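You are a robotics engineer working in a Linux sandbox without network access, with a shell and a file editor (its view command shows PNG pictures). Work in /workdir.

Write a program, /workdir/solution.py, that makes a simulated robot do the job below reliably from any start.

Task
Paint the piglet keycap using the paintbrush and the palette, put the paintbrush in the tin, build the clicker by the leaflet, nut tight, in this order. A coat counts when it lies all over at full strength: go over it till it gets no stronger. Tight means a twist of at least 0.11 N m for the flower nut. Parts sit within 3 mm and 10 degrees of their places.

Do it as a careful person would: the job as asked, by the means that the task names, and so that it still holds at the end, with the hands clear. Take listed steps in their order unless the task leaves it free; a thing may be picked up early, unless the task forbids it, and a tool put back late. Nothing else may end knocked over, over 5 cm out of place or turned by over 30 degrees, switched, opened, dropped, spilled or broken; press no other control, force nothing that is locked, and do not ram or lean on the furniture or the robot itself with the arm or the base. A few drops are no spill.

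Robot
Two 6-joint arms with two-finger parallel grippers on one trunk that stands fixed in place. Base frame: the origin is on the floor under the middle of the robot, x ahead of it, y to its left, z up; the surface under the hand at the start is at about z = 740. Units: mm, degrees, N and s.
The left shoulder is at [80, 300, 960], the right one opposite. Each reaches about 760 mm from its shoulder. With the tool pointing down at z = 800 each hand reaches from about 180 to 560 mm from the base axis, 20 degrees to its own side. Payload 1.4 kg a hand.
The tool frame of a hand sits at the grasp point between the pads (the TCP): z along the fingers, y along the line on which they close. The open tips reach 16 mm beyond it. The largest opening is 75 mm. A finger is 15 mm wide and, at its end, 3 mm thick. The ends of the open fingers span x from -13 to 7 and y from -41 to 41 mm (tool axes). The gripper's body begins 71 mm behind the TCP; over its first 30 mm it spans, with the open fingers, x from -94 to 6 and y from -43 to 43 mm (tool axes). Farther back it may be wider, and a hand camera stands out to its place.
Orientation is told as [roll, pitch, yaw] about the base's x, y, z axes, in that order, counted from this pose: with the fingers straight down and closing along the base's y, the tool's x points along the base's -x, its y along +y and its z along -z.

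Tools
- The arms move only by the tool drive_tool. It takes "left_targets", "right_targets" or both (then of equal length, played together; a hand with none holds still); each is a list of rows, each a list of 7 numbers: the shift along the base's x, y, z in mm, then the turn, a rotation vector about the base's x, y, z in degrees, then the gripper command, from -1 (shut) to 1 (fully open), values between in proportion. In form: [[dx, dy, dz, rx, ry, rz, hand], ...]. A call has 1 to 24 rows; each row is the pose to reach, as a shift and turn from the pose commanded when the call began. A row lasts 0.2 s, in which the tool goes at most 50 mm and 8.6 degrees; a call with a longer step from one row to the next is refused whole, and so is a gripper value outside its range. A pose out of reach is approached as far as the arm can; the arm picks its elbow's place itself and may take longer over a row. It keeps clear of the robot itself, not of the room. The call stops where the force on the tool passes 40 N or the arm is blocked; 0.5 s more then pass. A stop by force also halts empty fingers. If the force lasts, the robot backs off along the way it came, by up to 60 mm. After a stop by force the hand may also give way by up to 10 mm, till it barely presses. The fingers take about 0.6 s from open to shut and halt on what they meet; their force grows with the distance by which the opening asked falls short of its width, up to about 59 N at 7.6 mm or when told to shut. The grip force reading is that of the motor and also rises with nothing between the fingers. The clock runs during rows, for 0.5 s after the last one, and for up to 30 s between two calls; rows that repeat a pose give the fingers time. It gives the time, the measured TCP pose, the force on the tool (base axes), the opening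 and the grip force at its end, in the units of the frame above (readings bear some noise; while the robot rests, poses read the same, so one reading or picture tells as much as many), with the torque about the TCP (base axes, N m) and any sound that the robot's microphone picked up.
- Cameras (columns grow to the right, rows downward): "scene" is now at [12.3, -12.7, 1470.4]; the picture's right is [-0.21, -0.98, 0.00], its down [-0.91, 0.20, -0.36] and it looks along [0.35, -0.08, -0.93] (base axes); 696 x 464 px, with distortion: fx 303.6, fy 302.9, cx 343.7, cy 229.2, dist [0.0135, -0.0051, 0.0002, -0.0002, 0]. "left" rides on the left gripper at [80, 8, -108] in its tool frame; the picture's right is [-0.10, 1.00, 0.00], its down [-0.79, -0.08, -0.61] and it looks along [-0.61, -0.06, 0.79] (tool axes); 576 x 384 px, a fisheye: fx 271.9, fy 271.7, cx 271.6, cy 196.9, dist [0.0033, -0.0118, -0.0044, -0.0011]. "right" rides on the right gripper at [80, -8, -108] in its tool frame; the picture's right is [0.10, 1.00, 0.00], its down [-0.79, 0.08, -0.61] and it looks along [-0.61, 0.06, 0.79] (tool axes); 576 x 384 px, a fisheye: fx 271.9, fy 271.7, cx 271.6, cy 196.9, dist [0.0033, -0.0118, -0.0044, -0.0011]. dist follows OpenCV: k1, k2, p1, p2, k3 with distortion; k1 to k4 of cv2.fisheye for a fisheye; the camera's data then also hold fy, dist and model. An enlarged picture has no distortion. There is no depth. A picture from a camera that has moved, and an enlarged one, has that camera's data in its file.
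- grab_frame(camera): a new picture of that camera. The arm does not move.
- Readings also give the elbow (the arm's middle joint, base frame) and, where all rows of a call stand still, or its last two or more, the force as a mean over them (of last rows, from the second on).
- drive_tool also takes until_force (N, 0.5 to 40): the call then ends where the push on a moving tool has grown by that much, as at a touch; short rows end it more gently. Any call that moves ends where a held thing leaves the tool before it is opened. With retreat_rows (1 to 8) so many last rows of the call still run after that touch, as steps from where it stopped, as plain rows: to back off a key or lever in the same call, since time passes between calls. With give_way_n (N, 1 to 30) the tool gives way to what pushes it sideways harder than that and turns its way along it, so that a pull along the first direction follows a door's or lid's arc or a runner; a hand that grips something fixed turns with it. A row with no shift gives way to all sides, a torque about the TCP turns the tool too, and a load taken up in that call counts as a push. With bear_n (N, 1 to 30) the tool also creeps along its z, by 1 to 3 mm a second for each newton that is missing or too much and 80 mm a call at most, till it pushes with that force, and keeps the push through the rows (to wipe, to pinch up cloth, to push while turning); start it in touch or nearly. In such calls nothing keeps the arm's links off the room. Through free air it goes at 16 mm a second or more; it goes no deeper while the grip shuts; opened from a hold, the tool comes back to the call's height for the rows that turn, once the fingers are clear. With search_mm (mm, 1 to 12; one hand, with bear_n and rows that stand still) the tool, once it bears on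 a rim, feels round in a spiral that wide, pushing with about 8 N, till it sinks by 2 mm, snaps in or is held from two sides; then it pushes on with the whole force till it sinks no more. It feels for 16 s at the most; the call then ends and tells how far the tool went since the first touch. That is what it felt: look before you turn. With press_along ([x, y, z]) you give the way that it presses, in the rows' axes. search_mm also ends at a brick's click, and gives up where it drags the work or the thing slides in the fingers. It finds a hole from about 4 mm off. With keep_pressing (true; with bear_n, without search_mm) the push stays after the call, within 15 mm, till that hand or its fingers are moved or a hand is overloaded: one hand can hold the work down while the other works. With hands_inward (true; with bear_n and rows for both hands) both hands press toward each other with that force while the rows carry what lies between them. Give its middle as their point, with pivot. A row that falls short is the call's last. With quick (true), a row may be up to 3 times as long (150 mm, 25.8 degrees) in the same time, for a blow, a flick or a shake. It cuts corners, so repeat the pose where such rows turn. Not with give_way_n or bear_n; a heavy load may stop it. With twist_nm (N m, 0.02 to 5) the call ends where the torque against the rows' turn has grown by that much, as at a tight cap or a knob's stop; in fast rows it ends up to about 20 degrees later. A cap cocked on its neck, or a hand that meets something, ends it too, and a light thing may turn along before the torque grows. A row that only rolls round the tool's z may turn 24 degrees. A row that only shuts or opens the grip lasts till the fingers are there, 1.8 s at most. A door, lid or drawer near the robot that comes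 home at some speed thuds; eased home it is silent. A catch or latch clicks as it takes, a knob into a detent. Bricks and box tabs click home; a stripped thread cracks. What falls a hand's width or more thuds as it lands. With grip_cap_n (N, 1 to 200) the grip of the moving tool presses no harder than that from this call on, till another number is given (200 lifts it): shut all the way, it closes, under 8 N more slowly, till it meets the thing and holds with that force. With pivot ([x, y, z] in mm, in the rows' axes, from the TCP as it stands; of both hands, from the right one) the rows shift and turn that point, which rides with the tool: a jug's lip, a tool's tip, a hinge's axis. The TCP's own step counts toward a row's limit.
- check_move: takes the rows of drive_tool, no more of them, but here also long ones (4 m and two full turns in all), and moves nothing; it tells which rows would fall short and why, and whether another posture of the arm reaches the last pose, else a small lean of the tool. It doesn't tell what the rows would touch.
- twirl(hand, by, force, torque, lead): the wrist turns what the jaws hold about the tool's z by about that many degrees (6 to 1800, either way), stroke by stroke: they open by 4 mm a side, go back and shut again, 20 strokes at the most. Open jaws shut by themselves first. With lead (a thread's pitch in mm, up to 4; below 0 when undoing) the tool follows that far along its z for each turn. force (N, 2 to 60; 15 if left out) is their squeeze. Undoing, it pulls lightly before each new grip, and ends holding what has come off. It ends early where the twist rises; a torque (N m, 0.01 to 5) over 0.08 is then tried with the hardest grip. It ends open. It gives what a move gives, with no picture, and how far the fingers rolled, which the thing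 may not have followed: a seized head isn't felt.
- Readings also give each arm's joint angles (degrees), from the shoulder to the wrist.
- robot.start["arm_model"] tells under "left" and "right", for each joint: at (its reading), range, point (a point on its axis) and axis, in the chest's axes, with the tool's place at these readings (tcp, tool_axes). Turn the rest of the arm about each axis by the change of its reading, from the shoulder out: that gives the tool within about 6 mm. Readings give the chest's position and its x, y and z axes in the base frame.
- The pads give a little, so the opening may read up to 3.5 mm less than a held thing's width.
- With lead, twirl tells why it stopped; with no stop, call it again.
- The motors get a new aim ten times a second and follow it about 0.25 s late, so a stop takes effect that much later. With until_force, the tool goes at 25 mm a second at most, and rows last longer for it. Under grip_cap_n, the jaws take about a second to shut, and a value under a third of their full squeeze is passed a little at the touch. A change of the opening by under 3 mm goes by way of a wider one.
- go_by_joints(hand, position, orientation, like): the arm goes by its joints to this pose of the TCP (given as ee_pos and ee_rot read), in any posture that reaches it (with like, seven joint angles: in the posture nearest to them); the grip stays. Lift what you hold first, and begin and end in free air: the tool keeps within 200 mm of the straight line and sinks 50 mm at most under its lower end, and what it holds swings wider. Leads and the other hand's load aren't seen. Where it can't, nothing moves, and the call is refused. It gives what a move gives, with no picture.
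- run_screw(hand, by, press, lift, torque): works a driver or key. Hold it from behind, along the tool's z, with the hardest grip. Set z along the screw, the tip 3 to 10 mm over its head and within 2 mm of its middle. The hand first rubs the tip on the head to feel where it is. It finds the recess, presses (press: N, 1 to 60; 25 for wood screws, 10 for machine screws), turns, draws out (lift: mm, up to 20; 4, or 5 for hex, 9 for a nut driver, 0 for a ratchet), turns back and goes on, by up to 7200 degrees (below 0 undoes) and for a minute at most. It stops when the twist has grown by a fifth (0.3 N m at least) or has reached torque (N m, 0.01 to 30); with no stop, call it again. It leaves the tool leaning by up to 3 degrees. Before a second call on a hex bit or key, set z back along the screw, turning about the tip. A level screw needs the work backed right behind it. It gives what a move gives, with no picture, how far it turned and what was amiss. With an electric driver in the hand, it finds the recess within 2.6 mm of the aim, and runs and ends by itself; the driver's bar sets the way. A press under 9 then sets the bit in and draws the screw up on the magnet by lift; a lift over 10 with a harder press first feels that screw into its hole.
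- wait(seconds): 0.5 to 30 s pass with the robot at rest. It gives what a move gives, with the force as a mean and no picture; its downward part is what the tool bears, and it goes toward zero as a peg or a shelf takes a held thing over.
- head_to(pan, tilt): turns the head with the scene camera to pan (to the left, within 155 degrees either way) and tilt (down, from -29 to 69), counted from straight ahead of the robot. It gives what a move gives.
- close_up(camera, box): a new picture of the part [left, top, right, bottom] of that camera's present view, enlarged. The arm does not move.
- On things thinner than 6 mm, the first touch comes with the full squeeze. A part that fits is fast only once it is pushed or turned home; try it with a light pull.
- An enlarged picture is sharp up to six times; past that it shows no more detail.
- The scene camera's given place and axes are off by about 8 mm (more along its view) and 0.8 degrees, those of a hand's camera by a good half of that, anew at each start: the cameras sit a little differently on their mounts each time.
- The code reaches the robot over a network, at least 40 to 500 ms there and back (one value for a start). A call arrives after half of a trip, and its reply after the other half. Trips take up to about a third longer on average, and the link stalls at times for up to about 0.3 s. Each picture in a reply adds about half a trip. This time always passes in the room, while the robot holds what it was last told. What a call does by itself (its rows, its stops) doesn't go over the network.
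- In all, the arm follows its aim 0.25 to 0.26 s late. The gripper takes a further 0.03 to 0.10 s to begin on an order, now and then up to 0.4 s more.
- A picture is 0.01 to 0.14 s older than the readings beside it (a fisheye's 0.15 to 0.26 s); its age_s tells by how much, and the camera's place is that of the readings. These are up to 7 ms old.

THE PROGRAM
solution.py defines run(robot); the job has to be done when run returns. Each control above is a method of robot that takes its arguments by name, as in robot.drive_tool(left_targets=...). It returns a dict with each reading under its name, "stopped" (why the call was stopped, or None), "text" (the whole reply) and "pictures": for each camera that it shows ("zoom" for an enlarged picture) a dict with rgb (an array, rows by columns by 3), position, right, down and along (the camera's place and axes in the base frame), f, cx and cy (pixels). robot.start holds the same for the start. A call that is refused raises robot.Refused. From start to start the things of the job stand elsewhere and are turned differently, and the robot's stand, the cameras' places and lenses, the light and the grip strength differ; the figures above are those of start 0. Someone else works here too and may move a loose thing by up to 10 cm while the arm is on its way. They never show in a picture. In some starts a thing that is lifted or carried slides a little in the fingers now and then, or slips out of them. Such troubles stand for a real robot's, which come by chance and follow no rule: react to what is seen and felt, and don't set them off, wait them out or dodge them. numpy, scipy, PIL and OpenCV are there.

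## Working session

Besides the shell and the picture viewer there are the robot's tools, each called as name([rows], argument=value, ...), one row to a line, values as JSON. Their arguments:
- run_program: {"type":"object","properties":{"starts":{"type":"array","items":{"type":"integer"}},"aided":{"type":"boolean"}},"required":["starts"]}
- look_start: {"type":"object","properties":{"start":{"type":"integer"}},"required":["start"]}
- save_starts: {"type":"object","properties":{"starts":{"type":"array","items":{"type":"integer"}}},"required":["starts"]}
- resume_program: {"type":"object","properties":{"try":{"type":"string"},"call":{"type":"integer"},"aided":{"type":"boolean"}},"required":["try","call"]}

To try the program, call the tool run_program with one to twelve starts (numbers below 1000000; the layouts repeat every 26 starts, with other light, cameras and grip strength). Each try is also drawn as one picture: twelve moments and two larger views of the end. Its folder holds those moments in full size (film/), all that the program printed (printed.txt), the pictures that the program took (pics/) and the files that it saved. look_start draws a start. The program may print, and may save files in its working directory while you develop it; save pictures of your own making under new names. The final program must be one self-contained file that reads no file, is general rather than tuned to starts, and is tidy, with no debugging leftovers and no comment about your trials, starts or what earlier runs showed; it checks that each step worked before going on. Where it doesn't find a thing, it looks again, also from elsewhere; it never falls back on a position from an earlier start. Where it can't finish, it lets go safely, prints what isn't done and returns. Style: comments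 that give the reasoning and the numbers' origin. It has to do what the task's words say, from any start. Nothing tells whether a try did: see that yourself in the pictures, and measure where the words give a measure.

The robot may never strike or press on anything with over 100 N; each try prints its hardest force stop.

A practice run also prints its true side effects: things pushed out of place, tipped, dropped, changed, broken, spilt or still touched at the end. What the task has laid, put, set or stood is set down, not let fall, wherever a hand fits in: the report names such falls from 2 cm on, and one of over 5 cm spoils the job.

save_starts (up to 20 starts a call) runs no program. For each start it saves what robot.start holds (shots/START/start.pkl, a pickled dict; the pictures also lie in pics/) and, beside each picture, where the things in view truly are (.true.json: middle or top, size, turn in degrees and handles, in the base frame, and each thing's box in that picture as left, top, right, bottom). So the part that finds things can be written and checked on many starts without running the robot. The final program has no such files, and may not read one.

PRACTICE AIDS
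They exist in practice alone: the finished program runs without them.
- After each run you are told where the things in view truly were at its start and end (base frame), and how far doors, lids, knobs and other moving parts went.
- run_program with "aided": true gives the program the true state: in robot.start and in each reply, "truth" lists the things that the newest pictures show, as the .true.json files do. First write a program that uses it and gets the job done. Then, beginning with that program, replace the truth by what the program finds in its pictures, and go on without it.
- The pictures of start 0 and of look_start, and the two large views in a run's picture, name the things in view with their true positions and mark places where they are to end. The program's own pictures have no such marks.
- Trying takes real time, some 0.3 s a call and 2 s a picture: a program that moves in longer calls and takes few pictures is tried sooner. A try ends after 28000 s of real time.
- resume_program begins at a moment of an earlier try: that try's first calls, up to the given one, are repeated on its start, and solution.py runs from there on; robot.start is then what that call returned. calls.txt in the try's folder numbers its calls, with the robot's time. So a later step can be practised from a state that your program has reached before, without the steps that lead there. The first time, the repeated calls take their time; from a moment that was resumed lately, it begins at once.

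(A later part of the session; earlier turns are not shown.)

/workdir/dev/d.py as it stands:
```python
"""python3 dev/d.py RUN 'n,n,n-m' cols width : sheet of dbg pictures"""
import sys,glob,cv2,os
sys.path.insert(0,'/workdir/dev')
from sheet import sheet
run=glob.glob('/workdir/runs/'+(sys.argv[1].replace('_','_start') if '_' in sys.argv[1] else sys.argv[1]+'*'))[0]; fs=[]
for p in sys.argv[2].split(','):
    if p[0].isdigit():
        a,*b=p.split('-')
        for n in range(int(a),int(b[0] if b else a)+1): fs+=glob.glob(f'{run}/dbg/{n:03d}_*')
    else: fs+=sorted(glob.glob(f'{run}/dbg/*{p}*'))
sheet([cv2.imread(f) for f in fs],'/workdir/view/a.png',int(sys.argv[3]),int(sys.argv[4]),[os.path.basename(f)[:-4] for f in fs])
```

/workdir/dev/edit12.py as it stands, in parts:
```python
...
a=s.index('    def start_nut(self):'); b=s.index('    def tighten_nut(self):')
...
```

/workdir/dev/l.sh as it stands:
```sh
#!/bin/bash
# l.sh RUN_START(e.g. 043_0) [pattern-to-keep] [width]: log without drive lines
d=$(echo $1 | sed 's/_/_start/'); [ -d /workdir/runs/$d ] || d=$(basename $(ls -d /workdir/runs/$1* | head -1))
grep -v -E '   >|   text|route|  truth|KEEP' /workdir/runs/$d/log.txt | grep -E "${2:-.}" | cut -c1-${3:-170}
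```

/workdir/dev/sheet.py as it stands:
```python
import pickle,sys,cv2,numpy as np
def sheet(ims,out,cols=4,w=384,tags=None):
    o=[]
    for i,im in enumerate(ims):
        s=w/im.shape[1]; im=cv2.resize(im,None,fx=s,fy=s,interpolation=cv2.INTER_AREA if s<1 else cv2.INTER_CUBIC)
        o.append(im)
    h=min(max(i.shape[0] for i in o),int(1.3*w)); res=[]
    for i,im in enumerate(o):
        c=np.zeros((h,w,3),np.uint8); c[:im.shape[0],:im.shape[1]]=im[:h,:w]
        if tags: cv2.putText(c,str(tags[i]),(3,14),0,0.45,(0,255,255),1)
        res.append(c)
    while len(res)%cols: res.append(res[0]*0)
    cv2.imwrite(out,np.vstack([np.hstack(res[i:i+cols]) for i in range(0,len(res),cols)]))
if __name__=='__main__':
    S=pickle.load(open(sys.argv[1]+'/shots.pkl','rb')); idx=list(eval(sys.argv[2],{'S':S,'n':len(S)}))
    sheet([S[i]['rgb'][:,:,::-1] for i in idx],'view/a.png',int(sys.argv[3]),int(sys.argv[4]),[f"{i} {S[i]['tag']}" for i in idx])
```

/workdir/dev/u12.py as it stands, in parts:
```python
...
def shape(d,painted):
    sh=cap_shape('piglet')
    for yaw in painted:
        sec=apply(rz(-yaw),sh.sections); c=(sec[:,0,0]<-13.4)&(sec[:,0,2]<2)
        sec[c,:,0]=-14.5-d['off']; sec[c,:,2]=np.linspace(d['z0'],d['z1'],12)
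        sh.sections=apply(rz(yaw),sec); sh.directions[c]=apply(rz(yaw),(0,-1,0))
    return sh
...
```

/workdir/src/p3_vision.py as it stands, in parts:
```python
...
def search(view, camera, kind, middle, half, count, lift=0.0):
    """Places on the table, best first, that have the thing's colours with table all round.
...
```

```bash
cd /workdir; dev/l.sh 054_7 . 190 | awk '/STEP make room/{p=1} /STEP put the cover/{p=0} p'; grep "truth base" runs/054_start7/log.txt | cut -c1-140; python3 dev/d.py 054_7 '171-174,178,179,196,198,205' 3 520
```

```text
[366 741] STEP make room to build 
[366 741] site 2.30 8.75 [400.  20. 740.   0.   0.  60.] 
[370 752] see right base share 0.81 seen 0.92 chi 7 [-1.25 -1.3  -1.38 -1.03  0.23  0.11] [0.17 0.23 0.42 0.42 0.27 0.17] #170
[372 754] see right base share 0.78 seen 0.91 chi 5 [ 0.07  0.36 -0.18 -0.76  0.12  0.1 ] [0.15 0.21 0.36 0.4  0.24 0.16] #171
[375 762] at grasp right base [-40.   -0.6  35.6   0.    0.  -90. ] [-0.48  0.68 -0.88 -0.07  0.05  0.08] 
[378 766] in hand right base 0.50 217 [1.93 0.93 0.3  0.85 0.03 0.11] [0.14 0.16 0.22 0.33 0.31 0.18] [ -2.     1.93 -35.03   0.65   0.69  90.11] #172
[380 769] in hand right base 0.51 224 [ 0.01 -0.05 -0.01 -0.13  0.01  0.02] [0.14 0.17 0.23 0.35 0.31 0.18] [ -1.95   1.95 -35.04   0.54   0.6   90.12] #173
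[385 778] see right base share 0.57 seen 0.91 chi 9 [ 0.03 -1.   -2.84 -0.97  0.1   0.1 ] [0.21 0.24 0.43 0.42 0.43 0.24] #174
[14 5]   truth base [400.0, -63.0, 759.0] 75.00 0 [740.0, 778.0] | est [402.9  -66.    74.92]
[34 49]   truth base [400.0, -63.0, 759.0] 75.00 0 [740.0, 778.0] | est [399.39 -65.25  75.2 ]
[52 76]   truth base [400.0, -63.0, 759.0] 75.00 0 [740.0, 778.0] | est [402.02 -64.27  75.6 ]
[129 236]   truth base [400.0, -63.0, 759.0] 75.00 0 [740.0, 778.0] | est [402.29 -63.63  75.65]
[200 387]   truth base [400.0, -63.0, 759.0] 75.00 0 [740.0, 778.0] | est [402.59 -63.7   75.66]
[274 548]   truth base [400.0, -63.0, 759.0] 75.00 0 [740.0, 778.0] | est [402.57 -63.25  75.71]
[349 709]   truth base [400.0, -63.0, 759.0] 75.00 0 [740.0, 778.0] | est [402.56 -63.1   75.72]
[359 727]   truth base [400.0, -63.0, 759.0] 75.00 0 [740.0, 778.0] | est [402.1  -63.47  75.67]
[366 741]   truth base [400.0, -63.0, 759.0] 75.00 0 [740.0, 778.0] | est [402.01 -63.49  75.67]
[385 778]   truth base [417.0, 52.0, 759.0] 60.00 0 [740.0, 778.0] | est [399.85  20.77  59.72]
[407 826]   truth base [417.0, 52.0, 759.0] 60.00 0 [740.0, 778.0] | est [400.07  20.67  59.32]
[409 829]   truth base [418.0, 52.0, 759.0] 60.00 0 [740.0, 778.0] | est [400.07  20.67  59.32]
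[427 863]   truth base [417.0, 52.0, 759.0] 60.00 0 [740.0, 778.0] | est [418.77  52.08  59.43]
[429 866]   truth base [418.0, 52.0, 759.0] 60.00 0 [740.0, 778.0] | est [418.77  52.08  59.43]
[432 870]   truth base [418.0, 52.0, 759.0] 60.00 0 [740.0, 778.0] | est [418.77  52.08  59.43]
[432 870]   truth base [418.0, 52.0, 759.0] 60.00 0 [740.0, 778.0] | est [418.77  52.08  59.43]
[465 932]   truth base [418.0, 53.0, 759.0] 59.00 0 [740.0, 778.0] | est [418.67  51.02  59.23]
[495 995]   truth base [397.0, 55.0, 759.0] 70.00 0 [740.0, 778.0] | est [397.9   53.83  70.03]
[497 998]   truth base [397.0, 56.0, 759.0] 70.00 0 [740.0, 779.0] | est [397.9   53.83  70.03]
[500 1002]   truth base [397.0, 56.0, 759.0] 70.00 0 [740.0, 778.0] | est [397.9   53.83  70.03]
[500 1002]   truth base [397.0, 56.0, 759.0] 70.00 0 [740.0, 778.0] | est [397.9   53.83  70.03]
[512 1028]   truth base [397.0, 56.0, 759.0] 70.00 0 [740.0, 778.0] | est [398.26  54.37  70.21]
[520 1049]   truth base [397.0, 56.0, 759.0] 70.00 0 [740.0, 778.0] | est [398.26  54.37  70.21]
[526 1065]   truth base [398.0, 56.0, 759.0] 70.00 0 [740.0, 778.0] | est [398.26  54.37  70.21]
[532 1080]   truth base [399.0, 56.0, 759.0] 69.00 0 [740.0, 778.0] | est [398.26  54.37  70.21]
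[538 1096]   truth base [399.0, 56.0, 759.0] 69.00 0 [740.0, 778.0] | est [398.26  54.37  70.21]
[544 1111]   truth base [400.0, 56.0, 759.0] 69.00 0 [740.0, 778.0] | est [398.26  54.37  70.21]
[550 1126]   truth base [399.0, 56.0, 759.0] 70.00 0 [740.0, 778.0] | est [398.26  54.37  70.21]
[556 1142]   truth base [400.0, 56.0, 759.0] 69.00 0 [740.0, 778.0] | est [398.26  54.37  70.21]
[562 1158]   truth base [400.0, 56.0, 759.0] 70.00 0 [740.0, 778.0] | est [398.26  54.37  70.21]
[568 1174]   truth base [401.0, 56.0, 759.0] 69.00 0 [740.0, 778.0] | est [398.26  54.37  70.21]
[574 1189]   truth base [401.0, 56.0, 759.0] 69.00 0 [740.0, 778.0] | est [398.26  54.37  70.21]
[583 1219]   truth base [401.0, 56.0, 759.0] 69.00 0 [740.0, 778.0] | est [398.26  54.37  70.21]
[592 1249]   truth base [401.0, 57.0, 759.0] 69.00 0 [740.0, 778.0] | est [398.26  54.37  70.21]
[601 1279]   truth base [401.0, 57.0, 759.0] 69.00 0 [740.0, 778.0] | est [398.26  54.37  70.21]
[609 1309]   truth base [400.0, 57.0, 759.0] 69.00 0 [740.0, 778.0] | est [398.26  54.37  70.21]
[616 1322]   truth base [401.0, 57.0, 759.0] 69.00 0 [740.0, 778.0] | est [398.26  54.37  70.21]
[664 1421]   truth base [401.0, 57.0, 759.0] 69.00 0 [740.0, 778.0] | est [399.56  54.95  69.45]
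[666 1425]   truth base [401.0, 57.0, 759.0] 69.00 0 [740.0, 778.0] | est [399.56  54.95  69.45]
[669 1431]   truth base [401.0, 57.0, 759.0] 69.00 0 [740.0, 778.0] | est [399.56  54.95  69.45]
[687 1464]   truth base [401.0, 57.0, 759.0] 69.00 0 [740.0, 778.0] | est [400.39  55.27  69.04]
[689 1469]   truth base [401.0, 57.0, 759.0] 69.00 0 [740.0, 778.0] | est [400.39  55.27  69.04]
[692 1475]   truth base [401.0, 57.0, 759.0] 69.00 0 [740.0, 778.0] | est [400.39  55.27  69.04]
[732 1556]   truth base [401.0, 57.0, 759.0] 69.00 0 [740.0, 778.0] | est [401.62  56.61  69.23]
[734 1561]   truth base [401.0, 57.0, 759.0] 69.00 0 [740.0, 778.0] | est [401.62  56.61  69.23]
[743 1576]   truth base [401.0, 57.0, 759.0] 69.00 0 [740.0, 778.0] | est [401.49  55.93  69.13]
[745 1580]   truth base [401.0, 57.0, 759.0] 69.00 0 [740.0, 778.0] | est [401.49  55.93  69.13]
[748 1586]   truth base [401.0, 57.0, 759.0] 69.00 0 [740.0, 778.0] | est [401.49  55.93  69.13]
[785 1660]   truth base [401.0, 57.0, 759.0] 69.00 0 [740.0, 778.0] | est [401.56  55.46  69.12]
[787 1664]   truth base [401.0, 57.0, 759.0] 69.00 0 [740.0, 778.0] | est [401.56  55.46  69.12]
[790 1670]   truth base [401.0, 57.0, 759.0] 69.00 0 [740.0, 778.0] | est [401.56  55.46  69.12]
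[791 1675]   truth base [401.0, 57.0, 759.0] 69.00 0 [740.0, 778.0] | est [401.56  55.46  69.12]
```

View /workdir/view/a.png

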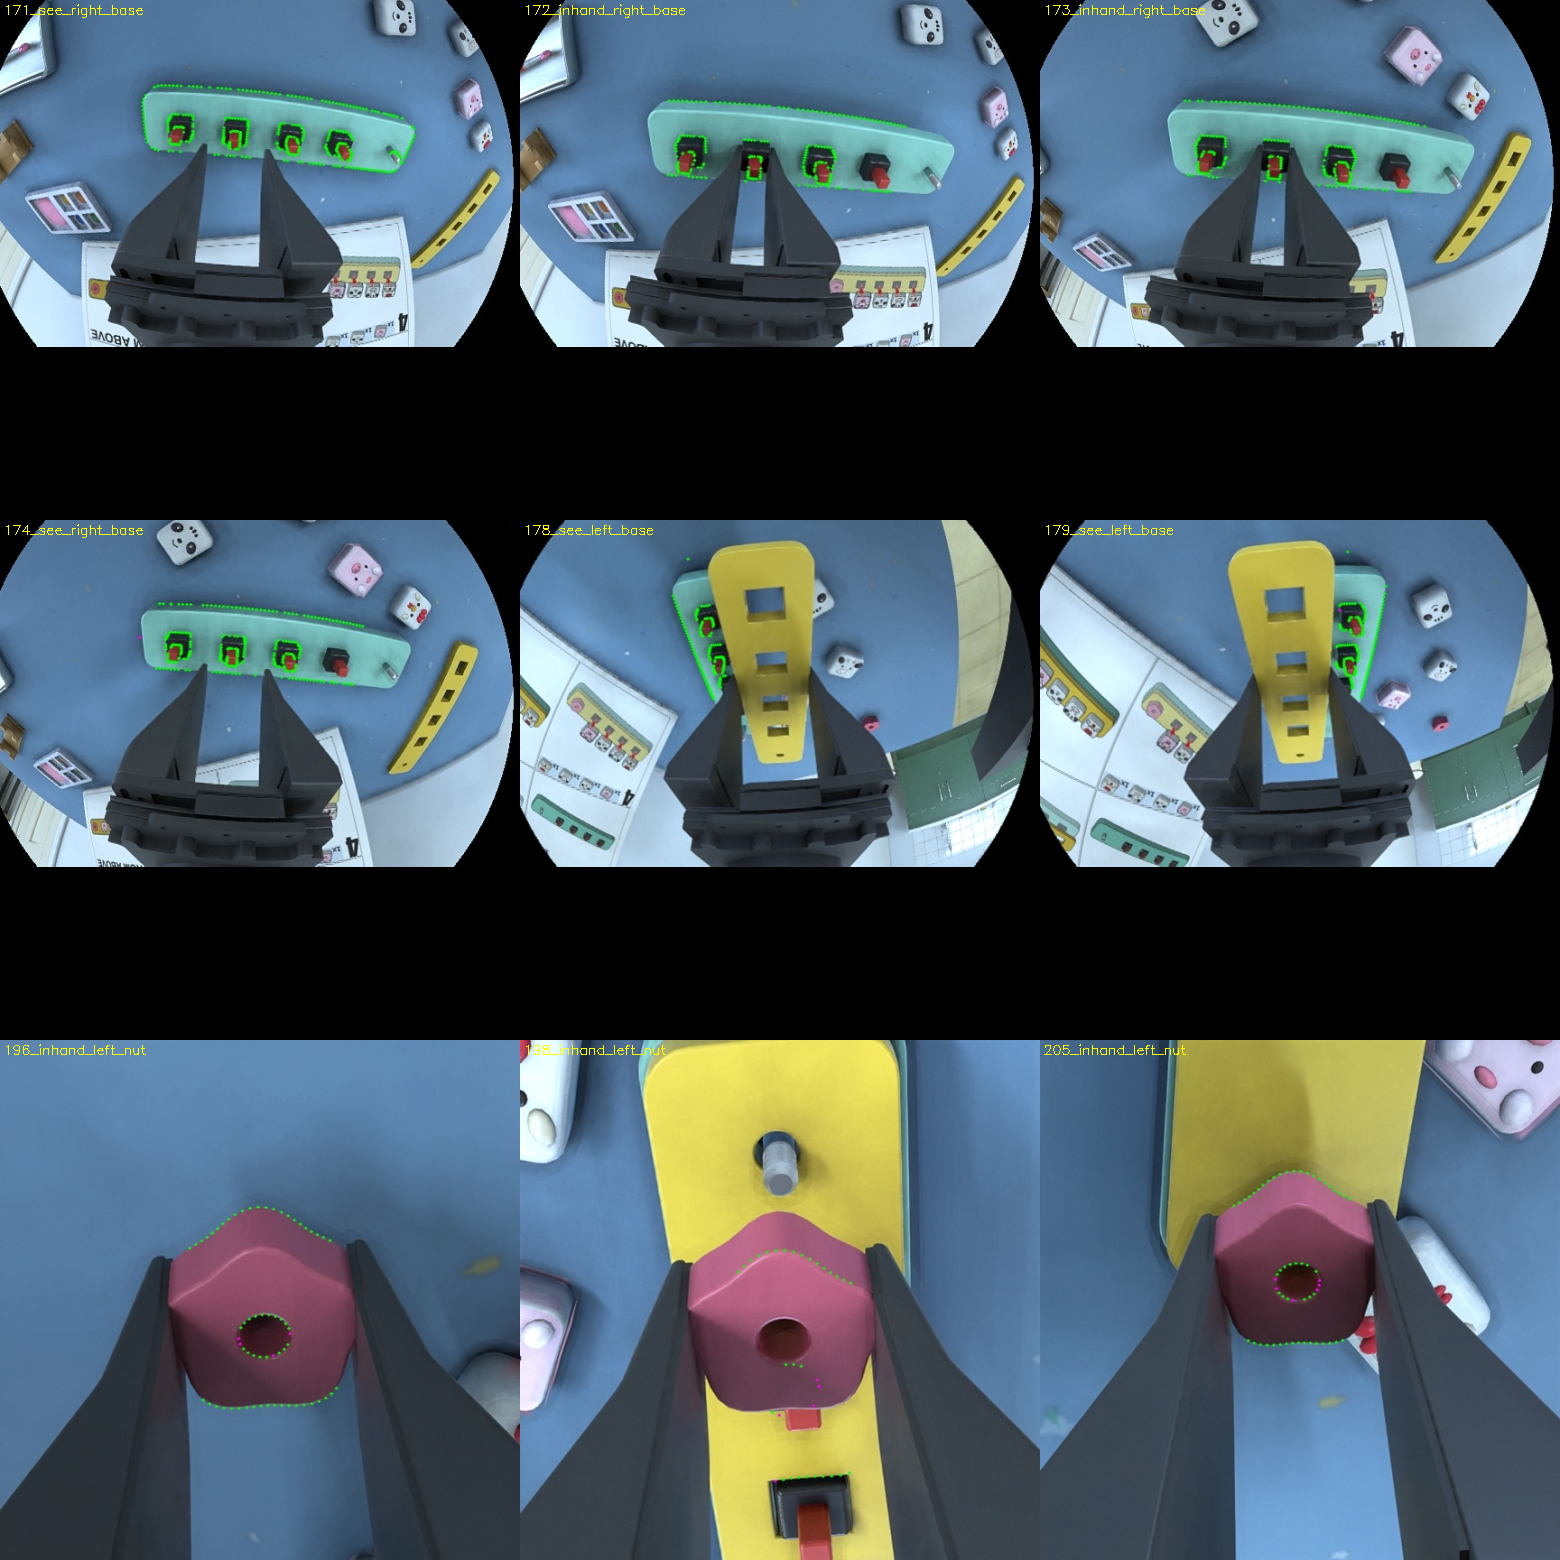

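```bash
cd /workdir; python3 - <<'EOF'
import glob,re,collections,numpy as np
D=collections.defaultdict(list)
for f in glob.glob('runs/05[34]_*/log.txt'):
    for l in open(f):
        m=re.search(r'\] see (\w+) (\w+) share ([\d.]+)',l)
        if m: D['see',m[1]=='scene',m[2]].append(float(m[3]))
        m=re.search(r'\] in hand (\w+) (\w+) ([\d.]+)',l)
        if m: D['hand',0,m[2]].append(float(m[3]))
        m=re.search(r'\] part (\w+) (\w+) ([\d.]+)',l)
        if m: D['part',0,m[2]].append(float(m[3]))
for k in sorted(D,key=str): v=np.sort(D[k]); print(k,len(v),v[:7],np.median(v))
EOF
cat dev/u13.py | head -30; cat dev/v.py | head -20
```

```text
('hand', 0, 'base') 24 [0.5  0.51 0.65 0.66 0.67 0.68 0.68] 0.7
('hand', 0, 'cover') 48 [0.61 0.68 0.7  0.7  0.7  0.71 0.73] 0.81
('hand', 0, 'cow') 77 [0.6  0.64 0.65 0.68 0.69 0.7  0.7 ] 0.76
('hand', 0, 'hen') 43 [0.64 0.69 0.69 0.73 0.74 0.75 0.75] 0.83
('hand', 0, 'nut') 40 [0.47 0.5  0.61 0.63 0.68 0.73 0.76] 0.845
('hand', 0, 'panda') 45 [0.72 0.73 0.73 0.76 0.77 0.82 0.85] 0.92
('hand', 0, 'piglet') 699 [0.49 0.61 0.61 0.62 0.62 0.63 0.63] 0.8
('part', 0, 'cover') 12 [0.67 0.69 0.71 0.72 0.77 0.78 0.78] 0.78
('part', 0, 'cow') 5 [0.75 0.79 0.81 0.81 0.82] 0.81
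('part', 0, 'hen') 5 [0.81 0.83 0.86 0.88 0.88] 0.86
('part', 0, 'nut') 196 [0.57 0.61 0.62 0.62 0.65 0.65 0.65] 0.81
('part', 0, 'panda') 5 [0.79 0.9  0.96 0.96 0.96] 0.96
('part', 0, 'piglet') 5 [0.42 0.57 0.59 0.73 0.94] 0.59
('see', False, 'base') 346 [0.53 0.53 0.53 0.55 0.55 0.55 0.56] 0.75
('see', False, 'brush') 24 [0.65 0.66 0.66 0.68 0.68 0.69 0.69] 0.75
('see', False, 'cover') 103 [0.5  0.51 0.54 0.6  0.62 0.69 0.71] 0.85
('see', False, 'cow') 43 [0.66 0.67 0.67 0.67 0.68 0.68 0.7 ] 0.8
('see', False, 'hen') 33 [0.72 0.72 0.73 0.73 0.73 0.74 0.75] 0.77
('see', False, 'nut') 26 [0.85 0.87 0.88 0.88 0.88 0.89 0.9 ] 0.91
('see', False, 'palette') 121 [0.53 0.59 0.62 0.62 0.64 0.67 0.67] 0.85
('see', False, 'panda') 34 [0.78 0.79 0.79 0.79 0.81 0.81 0.82] 0.83
('see', False, 'piglet') 185 [0.67 0.69 0.76 0.76 0.76 0.76 0.78] 0.89
('see', False, 'tin') 12 [0.87 0.9  0.91 0.93 0.93 0.94 0.94] 0.94
('see', True, 'base') 15 [0.74 0.77 0.77 0.79 0.79 0.79 0.8 ] 0.8
('see', True, 'brush') 14 [0.6  0.65 0.66 0.69 0.69 0.69 0.69] 0.705
('see', True, 'cover') 14 [0.87 0.88 0.89 0.89 0.9  0.9  0.93] 0.935
('see', True, 'cow') 14 [0.64 0.66 0.72 0.74 0.77 0.81 0.82] 0.825
('see', True, 'hen') 14 [0.68 0.69 0.7  0.71 0.71 0.72 0.74] 0.75
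('see', True, 'leaflet') 14 [0.54 0.55 0.66 0.7  0.78 0.78 0.8 ] 0.815
('see', True, 'nut') 15 [0.87 0.89 0.92 0.93 0.93 0.94 0.95] 0.96
('see', True, 'palette') 14 [0.86 0.87 0.89 0.9  0.9  0.91 0.91] 0.915
('see', True, 'panda') 14 [0.69 0.71 0.75 0.75 0.75 0.76 0.77] 0.78
('see', True, 'piglet') 15 [0.77 0.78 0.8  0.84 0.86 0.87 0.87] 0.89
('see', True, 'tin') 14 [0.55 0.93 0.93 0.94 0.94 0.94 0.95] 0.955
from v import *
def mk(s):
    v=object.__new__(View); v.__dict__.update(s['view']); v.rgb=s['rgb'].astype(np.float32); return v
def scr(s,eye,load=True):
    if eye=='scene': return []
    r=[apply(inv(s['mounts'][eye]),so) for so in [GRIPPER_BODY]+finger_solids(s["widths"][eye])]
    if load and eye in s['loads']: r.append(apply(s['loads'][eye][1],KINDS[s['loads'][eye][0]].shape.points()))
    return r
if __name__=='__main__':
  S=pickle.load(open('/workdir/runs/041_start25/sights.pkl','rb'))
  for s in S:
    a=s['a']; n=s['n']
    if s['pose'] is None or n>70: continue
    if a[2]=='base':
        parts=['cover','nut']+list(CAPS[:sum(n>k for k in (26,34,42))])
        f=Fit(mk(s),base_shape(parts),s['pose'],np.array((3,3,3,1,1,3)),3,scr(s,a[1]))
    elif a[2] in CAPS:
        f=Fit(mk(s),cap_shape(a[2],QUARTERS if a[2]=='piglet' else ()),s['pose'],np.array((2,2,2,3,3,3)),3,scr(s,a[1],False))
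    else: continue
    print(n,a,round(f.share,2),f.count,gap(s['pose'],f.pose))
import sys,glob,pickle,time,os
sys.path.insert(0,'/workdir/dev')
from sheet import sheet
for f in sorted(glob.glob('/workdir/src/p*.py')): exec(compile(open(f).read(),f,'exec'))
np.set_printoptions(precision=2,suppress=True,linewidth=200)
TN={'base':'clicker base','cover':'clicker cover','nut':'flower nut','brush':'paintbrush','tin':'tin','palette':'palette','leaflet':'leaflet',**{a:a+' keycap' for a in CAPS}}
def tpose(truth,n):
    t=truth[TN[n]]; T=on_table(*t['centre'][:2],t['yaw']+(90 if n in('brush','leaflet') else 0))
    return T@at(-96,0,0) if n=='leaflet' else T
def draw(fit,sc=1):
    v=fit.view; im=cv2.resize(np.clip(v.rgb,0,255).astype(np.uint8)[:,:,::-1],None,fx=sc,fy=sc,interpolation=cv2.INTER_CUBIC)
    if hasattr(fit,'debug'):
        P,E,m=fit.debug
        for u,r in zip(v.project(apply(fit.pose,P)),m):
            cv2.circle(im,(int(((u[0]+.5)*sc-.5)*16),int(((u[1]+.5)*sc-.5)*16)),14,(0,255,0) if abs(r)<1 else (255,0,255),-1,cv2.LINE_AA,4)
    return im
def fitdims(V,mk,d,free,spread,its=5,reach=1.0):
    d=dict(d)
    for it in range(its):
        A=np.eye(len(free))*.3;B=np.zeros(len(free)); sh=mk(d); alt=[mk({**d,k:d[k]+.02}) for k in free]; out=[]
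```

```bash
cd /workdir; cat > dev/low.py <<'EOF'
"""low.py 'runglob' 'regex with share as group 1' max cols width: sheet of the lowest fits"""
import glob,re,sys,cv2,numpy as np
g,rx,top=sys.argv[1],sys.argv[2],int(sys.argv[3]); cols,w=int(sys.argv[4]),int(sys.argv[5]); R=[]
for f in glob.glob(f'/workdir/runs/{g}/log.txt'):
    for l in open(f):
        m=re.search(rx,l); n=re.search(r'#(\d+)',l)
        if m and n: R.append((float(m[1]),f[:-8],int(n[1]),l.strip()))
R.sort(); ims=[]
for s,d,n,l in R[:top]:
    print(d[14:],l[:150]); im=cv2.imread(glob.glob(f'{d}/dbg/{n:03d}_*')[0]); k=w/im.shape[1]; im=cv2.resize(im,None,fx=k,fy=k,interpolation=cv2.INTER_AREA)[:w,:w]
    t=np.zeros((w,w,3),np.uint8); t[:im.shape[0],:im.shape[1]]=im; cv2.putText(t,f'{d[14:]} #{n} {s}',(3,14),0,.5,(0,255,255)); ims.append(t)
while len(ims)%cols: ims.append(0*ims[0])
cv2.imwrite('/workdir/view/a.png',np.vstack([np.hstack(ims[i:i+cols]) for i in range(0,len(ims),cols)]))
EOF
python3 dev/low.py '05[34]_*' 'see \w+ (?:base|cover|palette|tin|leaflet) share ([\d.]+)' 20 4 440
```

```text
054_start24 [507 829] see left cover share 0.50 seen 0.68 chi 11203 [77.03 41.27 -0.35  0.07 -0.21 -0.86] [0.56 0.13 0.28 0.29 0.16 0.12] #232
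054_start0 [52 62] see right cover share 0.51 seen 0.95 chi 14 [ 1.08 -2.24 -1.44  0.78 -0.25  0.47] [0.31 2.29 0.59 0.21 0.24 0.8 ] #49
053_start6 [48 50] see right base share 0.53 seen 0.72 chi 5 [ 1.02  1.48 -1.08  0.22 -0.1   0.18] [0.13 0.7  0.36 0.35 0.22 0.47] #46
054_start0 [30 34] see left base share 0.53 seen 0.77 chi 6 [ 0.34 -2.08  1.56 -0.99  0.05 -0.37] [0.52 1.54 0.5  0.32 0.22 0.46] #33
054_start7 [484 970] see left base share 0.53 seen 0.25 chi 72 [  5.08 -21.01   2.08  -0.7   -0.49 -10.74] [0.37 0.35 0.49 0.69 0.4  0.19] #203
054_start8 [31 26] see left palette share 0.53 seen 1.00 chi 3 [-0.64  0.71  0.81  0.25 -0.21 -0.1 ] [0.13 0.49 0.32 0.17 0.18 0.17] #35
053_start15 [6 4] see scene leaflet share 0.54 seen 1.00 chi 6 [ 0.06  0.   -2.75  0.02 -1.27 -0.  ] [0.53 0.33 0.65 0.48 0.72 0.41] #6
053_start6 [18 17] see left cover share 0.54 seen 1.00 chi 4 [ 5.18  7.8  -4.52  3.16 -1.44  2.57] [0.23 0.12 0.36 0.59 0.2  0.11] #25
053_start0 [52 64] see right base share 0.55 seen 0.66 chi 7 [ 0.06  1.22 -1.18  0.41 -0.32  0.25] [0.23 0.63 0.33 0.38 0.19 0.29] #51
053_start6 [520 931] see left base share 0.55 seen 0.27 chi 5 [ 0.41  0.88 -0.71 -0.43  0.01  0.01] [0.36 0.34 0.63 0.37 0.31 0.22] #219
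054_start24 [6 4] see scene leaflet share 0.55 seen 1.00 chi 8 [ 0.05  0.01 -3.46  0.21 -0.85 -0.  ] [0.74 0.27 0.89 0.49 0.78 0.42] #6
054_start4 [7 4] see scene tin share 0.55 seen 1.00 chi 1 [ 0.    0.    1.03 -0.15  0.16 -0.  ] [0.8  0.76 2.28 0.58 0.52 0.2 ] #8
054_start7 [401 813] see left base share 0.55 seen 0.54 chi 4 [-0.25 -0.17 -0.36  0.6   0.33  0.47] [0.75 0.34 0.68 0.4  0.49 0.23] #179
054_start0 [51 62] see right base share 0.56 seen 0.65 chi 6 [-0.19  1.31 -1.22  0.41 -0.17  0.37] [0.24 0.64 0.34 0.33 0.19 0.29] #48
054_start2 [625 1360] see right base share 0.56 seen 0.42 chi 3 [-1.   -0.65 -0.5  -0.18  0.05  0.43] [0.25 0.2  0.35 0.38 0.3  0.12] #239
053_start5 [43 48] see right base share 0.57 seen 0.87 chi 15 [-1.52  0.54 -0.47 -0.82  0.01 -0.04] [0.5  0.14 0.3  0.19 0.16 0.11] #43
053_start6 [692 1319] see left base share 0.57 seen 0.41 chi 8 [-1.55  3.4  -0.17  0.23  0.09  1.1 ] [0.21 0.2  0.31 0.44 0.19 0.11] #252
053_start6 [706 1342] see left base share 0.57 seen 0.39 chi 4 [ 0.27 -0.78  0.49  0.04  0.04 -0.14] [0.24 0.18 0.32 0.38 0.19 0.11] #256
054_start2 [468 936] see left base share 0.57 seen 0.75 chi 2 [-2.16 -0.2  -0.43  0.37  0.11 -0.17] [0.42 0.33 0.69 0.56 0.36 0.19] #207
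054_start7 [385 778] see right base share 0.57 seen 0.91 chi 9 [ 0.03 -1.   -2.84 -0.97  0.1   0.1 ] [0.21 0.24 0.43 0.42 0.43 0.24] #174
```

View /workdir/view/a.png

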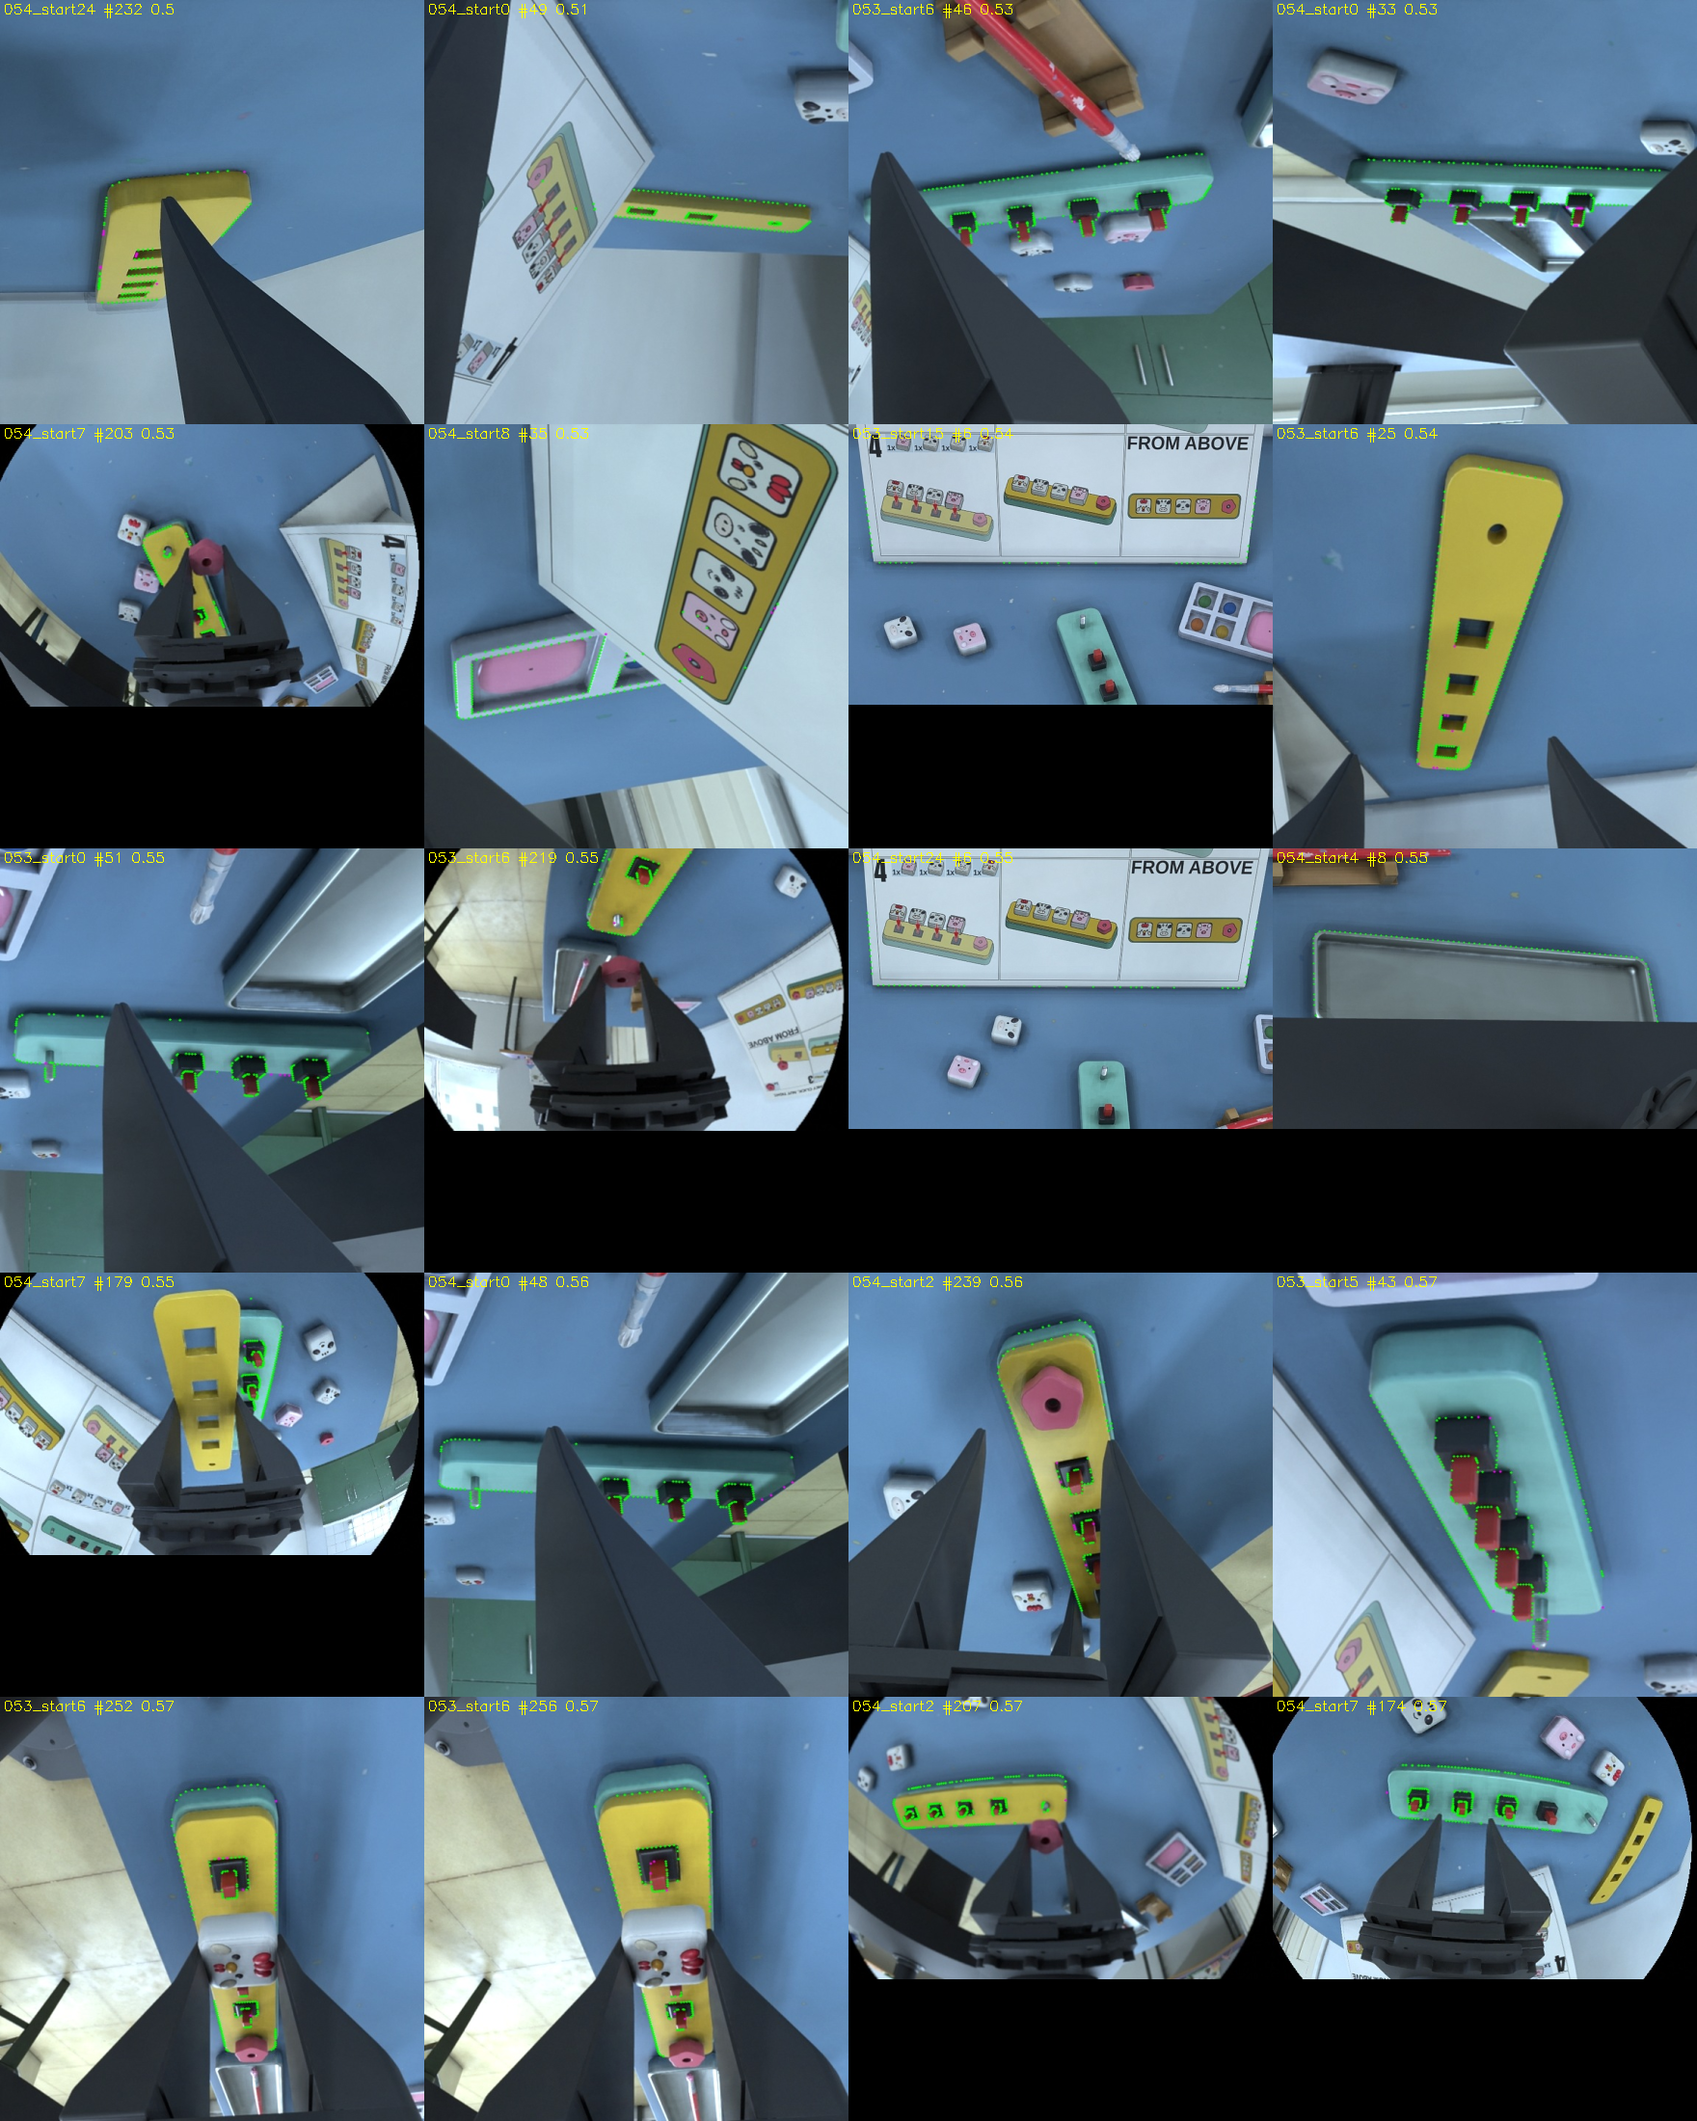

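```bash
cd /workdir; grep -h "not there" runs/05[34]_*/log.txt | cut -c1-110; echo; grep -H "candidate" runs/05[34]_*/log.txt | python3 -c "
import sys,re
for l in sys.stdin:
    m=re.search(r'\] ([\d.]+) (\d+) ',l[l.index('candidate'):])
    if m and float(m[1])<0.5: print(l[5:18],l[l.index('candidate'):][:90].strip())
" | sort -k7 | head -50
```

```text
[32 36] not there left palette 0.00 0 [0.81 1.01 0.91 0.15 0.12 0.35] #36
[48 58] not there right cover 0.30 100 [1.35 0.84 1.55 0.18 0.13 0.46] #48
[53 64] not there right cover 0.48 159 [1.43 0.92 1.05 0.12 0.13 0.54] #52
[58 80] not there left piglet 0.00 0 [2.71 1.39 1.28 0.27 0.45 0.58] #53
[22 27] not there left base 0.47 204 [0.92 1.83 2.54 0.29 0.42 0.44] #28
[373 770] not there right base 0.27 124 [1.89 2.57 2.19 0.42 0.25 0.44] #169
[38 40] not there right cover 0.00 0 [0.94 1.49 1.65 0.18 0.15 0.36] #39
[501 868] not there left base 0.44 106 [0.61 0.58 0.49 0.21 0.16 0.33] #224
[24 21] not there left base 0.75 12 [0.81 1.13 1.49 0.44 0.18 0.39] #30
[29 27] not there left palette 0.44 50 [1.04 1.41 1.1  0.24 0.17 0.4 ] #34
[45 46] not there right cover 0.74 20 [1.02 1.32 1.72 0.34 0.25 0.37] #45
[23 21] not there left palette 0.49 67 [0.66 1.01 0.69 0.26 0.1  0.35] #29
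[490 899] not there left nut 0.00 0 [2.53 1.3  1.06 0.22 0.4  0.84] #220
[49 50] not there right cover 0.15 16 [1.36 0.9  1.14 0.13 0.13 0.46] #47
[677 1299] not there left hen 0.00 0 [1.63 2.22 2.08 0.43 0.24 0.6 ] #245
[31 34] not there left palette 0.00 0 [0.89 1.01 0.82 0.15 0.11 0.35] #34
[61 83] not there left piglet 0.00 0 [0.63 0.47 0.35 0.16 0.18 0.35] #51
[19 17] not there left palette 0.00 0 [1.04 1.37 2.14 0.42 0.39 0.39] #26
[23 22] not there left palette 0.08 17 [1.17 1.35 1.66 0.38 0.29 0.49] #29
[36 42] not there right cover 0.00 0 [0.82 1.75 2.39 0.39 0.4  0.41] #37
[40 47] not there right cover 0.40 53 [0.92 1.46 2.02 0.31 0.34 0.47] #40
[49 58] not there right cover 0.00 0 [1.04 1.35 1.05 0.14 0.14 0.54] #46
[33 41] not there left base 0.47 157 [1.   0.73 0.99 0.19 0.19 0.35] #36
[615 1340] not there left base 0.08 35 [0.77 0.63 0.45 0.15 0.12 0.39] #235
[21 17] not there left palette 0.04 11 [27.53 30.42 39.11  2.79  2.95  2.97] #26
[27 20] not there left cover 0.08 28 [16.59 32.22 22.94  3.55  2.08  2.89] #30
[28 20] not there left palette 0.11 27 [27.75 29.29 38.18  2.56  3.22  2.91] #31
[37 27] not there left palette 0.48 155 [1.28 4.73 4.1  0.37 0.42 0.69] #37
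[44 35] not there right cover 0.00 0 [1.38 1.26 1.58 0.12 0.17 0.46] #42
[59 56] not there left piglet 0.18 34 [3.06 2.83 2.8  0.72 0.6  0.78] #51
[505 829] not there left cover 0.03 10 [0.7  0.7  0.84 0.23 0.15 0.33] #230
[23 22] not there left palette 0.42 90 [1.16 1.48 2.24 0.32 0.32 0.38] #29
[30 31] not there left base 0.48 145 [0.77 1.06 1.22 0.24 0.24 0.37] #34
[31 31] not there left palette 0.00 0 [1.52 2.42 2.93 0.19 0.29 0.5 ] #35
[54 70] not there left piglet 0.00 0 [2.44 2.   1.45 0.33 0.43 0.58] #48
[21 24] not there left palette 0.93 25 [0.7  1.08 1.25 0.17 0.16 0.35] #27
[32 41] not there left base 0.43 190 [0.87 1.28 1.2  0.19 0.23 0.37] #35
[33 41] not there left palette 0.91 10 [1.06 2.1  2.19 0.2  0.23 0.38] #36
[413 836] not there left base 0.48 127 [1.44 2.12 1.65 0.38 0.26 0.44] #182
[437 881] not there left nut 0.00 0 [0.81 0.54 0.44 0.16 0.19 0.39] #191
[482 970] not there left base 0.10 17 [3.17 3.27 0.79 0.22 0.14 2.04] #201
[621 1337] not there left hen 0.09 25 [1.69 1.89 1.52 0.35 0.33 0.55] #228

053_start6/lo candidate left piglet hen [632.   4.] 0.00 23 0.19 #306
053_start15/l candidate left piglet hen [640.   6.] 0.00 16 0.22 #290
053_start15/l candidate left piglet cow [644.   6.] 0.00 24 0.16 #464
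053_start6/lo candidate left piglet cow [264.   6.] 0.00 26 0.05 #440
053_start6/lo candidate left piglet panda [264.   6.] 0.00 28 0.05 #412
053_start6/lo candidate left piglet panda [264.   6.] 0.00 30 0.03 #467
053_start13/l candidate left piglet piglet [228.   6.] 0.00 30 0.34 #311
053_start6/lo candidate left piglet cow [264.   6.] 0.00 32 0.03 #332
053_start6/lo candidate left piglet cow [264.   8.] 0.00 27 0.06 #385
053_start13/l candidate left piglet piglet [228.   8.] 0.00 28 0.27 #340
053_start6/lo candidate left piglet cow [264.   8.] 0.00 30 0.04 #361
053_start13/l candidate left piglet cow [228.  -2.] 0.00 32 0.14 #254
053_start6/lo candidate left piglet panda [632.  -8.] 0.00 11 0.24 #335
053_start6/lo candidate left piglet cow [632.  -8.] 0.00 24 0.11 #415
053_start15/l candidate left piglet hen [642.  10.] 0.00 11 0.24 #325
053_start15/l candidate left piglet cow [640.  10.] 0.00 13 0.25 #495
053_start6/lo candidate left piglet cow [264.  10.] 0.00 29 0.06 #304
053_start15/l candidate left piglet piglet [640.  12.] 0.00 14 0.15 #393
053_start15/l candidate left piglet cow [640.  12.] 0.00 9 0.25 #358
053_start6/lo candidate left piglet hen [632.  14.] 0.00 15 0.14 #442
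053_start15/l candidate left piglet hen [640.  14.] 0.00 19 0.18 #428
053_start6/lo candidate right piglet piglet [336.  14.] 0.00 32 0.15 #390
053_start6/lo candidate right piglet piglet [336.  14.] 0.00 37 0.09 #309
053_start6/lo candidate right piglet piglet [338.  14.] 0.00 40 0.09 #365
053_start6/lo candidate right piglet piglet [338.  14.] 0.00 45 0.16 #338
053_start6/lo candidate right piglet piglet [336.  14.] 0.00 50 0.09 #418
053_start6/lo candidate right piglet piglet [338.  16.] 0.00 41 0.09 #446
053_start6/lo candidate right piglet piglet [336.  16.] 0.00 44 0.09 #470
053_start6/lo candidate left piglet cow [632.  18.] 0.00 14 0.09 #334
053_start6/lo candidate left piglet piglet [632.  18.] 0.00 40 0.21 #414
053_start13/l candidate left piglet piglet [426.  20.] 0.00 33 0.37 #337
053_start13/l candidate left piglet cow [426.  20.] 0.00 48 0.22 #250
053_start13/l candidate left piglet cow [426.  20.] 0.00 56 0.28 #280
053_start13/l candidate left piglet piglet [426.  20.] 0.00 64 0.37 #364
053_start13/l candidate left piglet panda [426.  22.] 0.00 48 0.53 #422
053_start13/l candidate left piglet panda [426.  22.] 0.00 49 0.55 #394
053_start6/lo candidate left piglet panda [264.  32.] 0.00 34 0.05 #413
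053_start15/l candidate left piglet piglet [644.  32.] 0.00 37 0.24 #465
053_start6/lo candidate left piglet panda [264.  34.] 0.00 32 0.06 #386
053_start13/l candidate right piglet cow [230.  34.] 0.00 43 0.07 #314
053_start13/l candidate right piglet panda [230.  34.] 0.00 45 0.06 #343
053_start13/l candidate right piglet cow [230.  34.] 0.00 46 0.07 #286
053_start13/l candidate right piglet cow [230.  34.] 0.00 49 0.07 #400
053_start6/lo candidate left piglet panda [264.  36.] 0.00 34 0.05 #305
053_start13/l candidate left piglet cow [230.  36.] 0.00 36 0.13 #397
053_start6/lo candidate left piglet panda [264.  36.] 0.00 40 0.07 #441
053_start13/l candidate right piglet panda [232.  36.] 0.00 42 0.07 #428
053_start13/l candidate right piglet cow [232.  36.] 0.00 48 0.10 #372
053_start13/l candidate right piglet cow [232.  36.] 0.00 49 0.11 #257
053_start13/l candidate left piglet cow [230.  38.] 0.00 33 0.10 #283
```

```bash
cd /workdir; python3 dev/low.py '05[34]_*' 'not there \w+ (?:base) ([\d.]+)' 12 4 440
```

```text
054_start2 [615 1340] not there left base 0.08 35 [0.77 0.63 0.45 0.15 0.12 0.39] #235
054_start7 [482 970] not there left base 0.10 17 [3.17 3.27 0.79 0.22 0.14 2.04] #201
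053_start13 [373 770] not there right base 0.27 124 [1.89 2.57 2.19 0.42 0.25 0.44] #169
054_start7 [32 41] not there left base 0.43 190 [0.87 1.28 1.2  0.19 0.23 0.37] #35
053_start15 [501 868] not there left base 0.44 106 [0.61 0.58 0.49 0.21 0.16 0.33] #224
053_start13 [22 27] not there left base 0.47 204 [0.92 1.83 2.54 0.29 0.42 0.44] #28
054_start2 [33 41] not there left base 0.47 157 [1.   0.73 0.99 0.19 0.19 0.35] #36
054_start4 [30 31] not there left base 0.48 145 [0.77 1.06 1.22 0.24 0.24 0.37] #34
054_start7 [413 836] not there left base 0.48 127 [1.44 2.12 1.65 0.38 0.26 0.44] #182
053_start3 [24 21] not there left base 0.75 12 [0.81 1.13 1.49 0.44 0.18 0.39] #30
```

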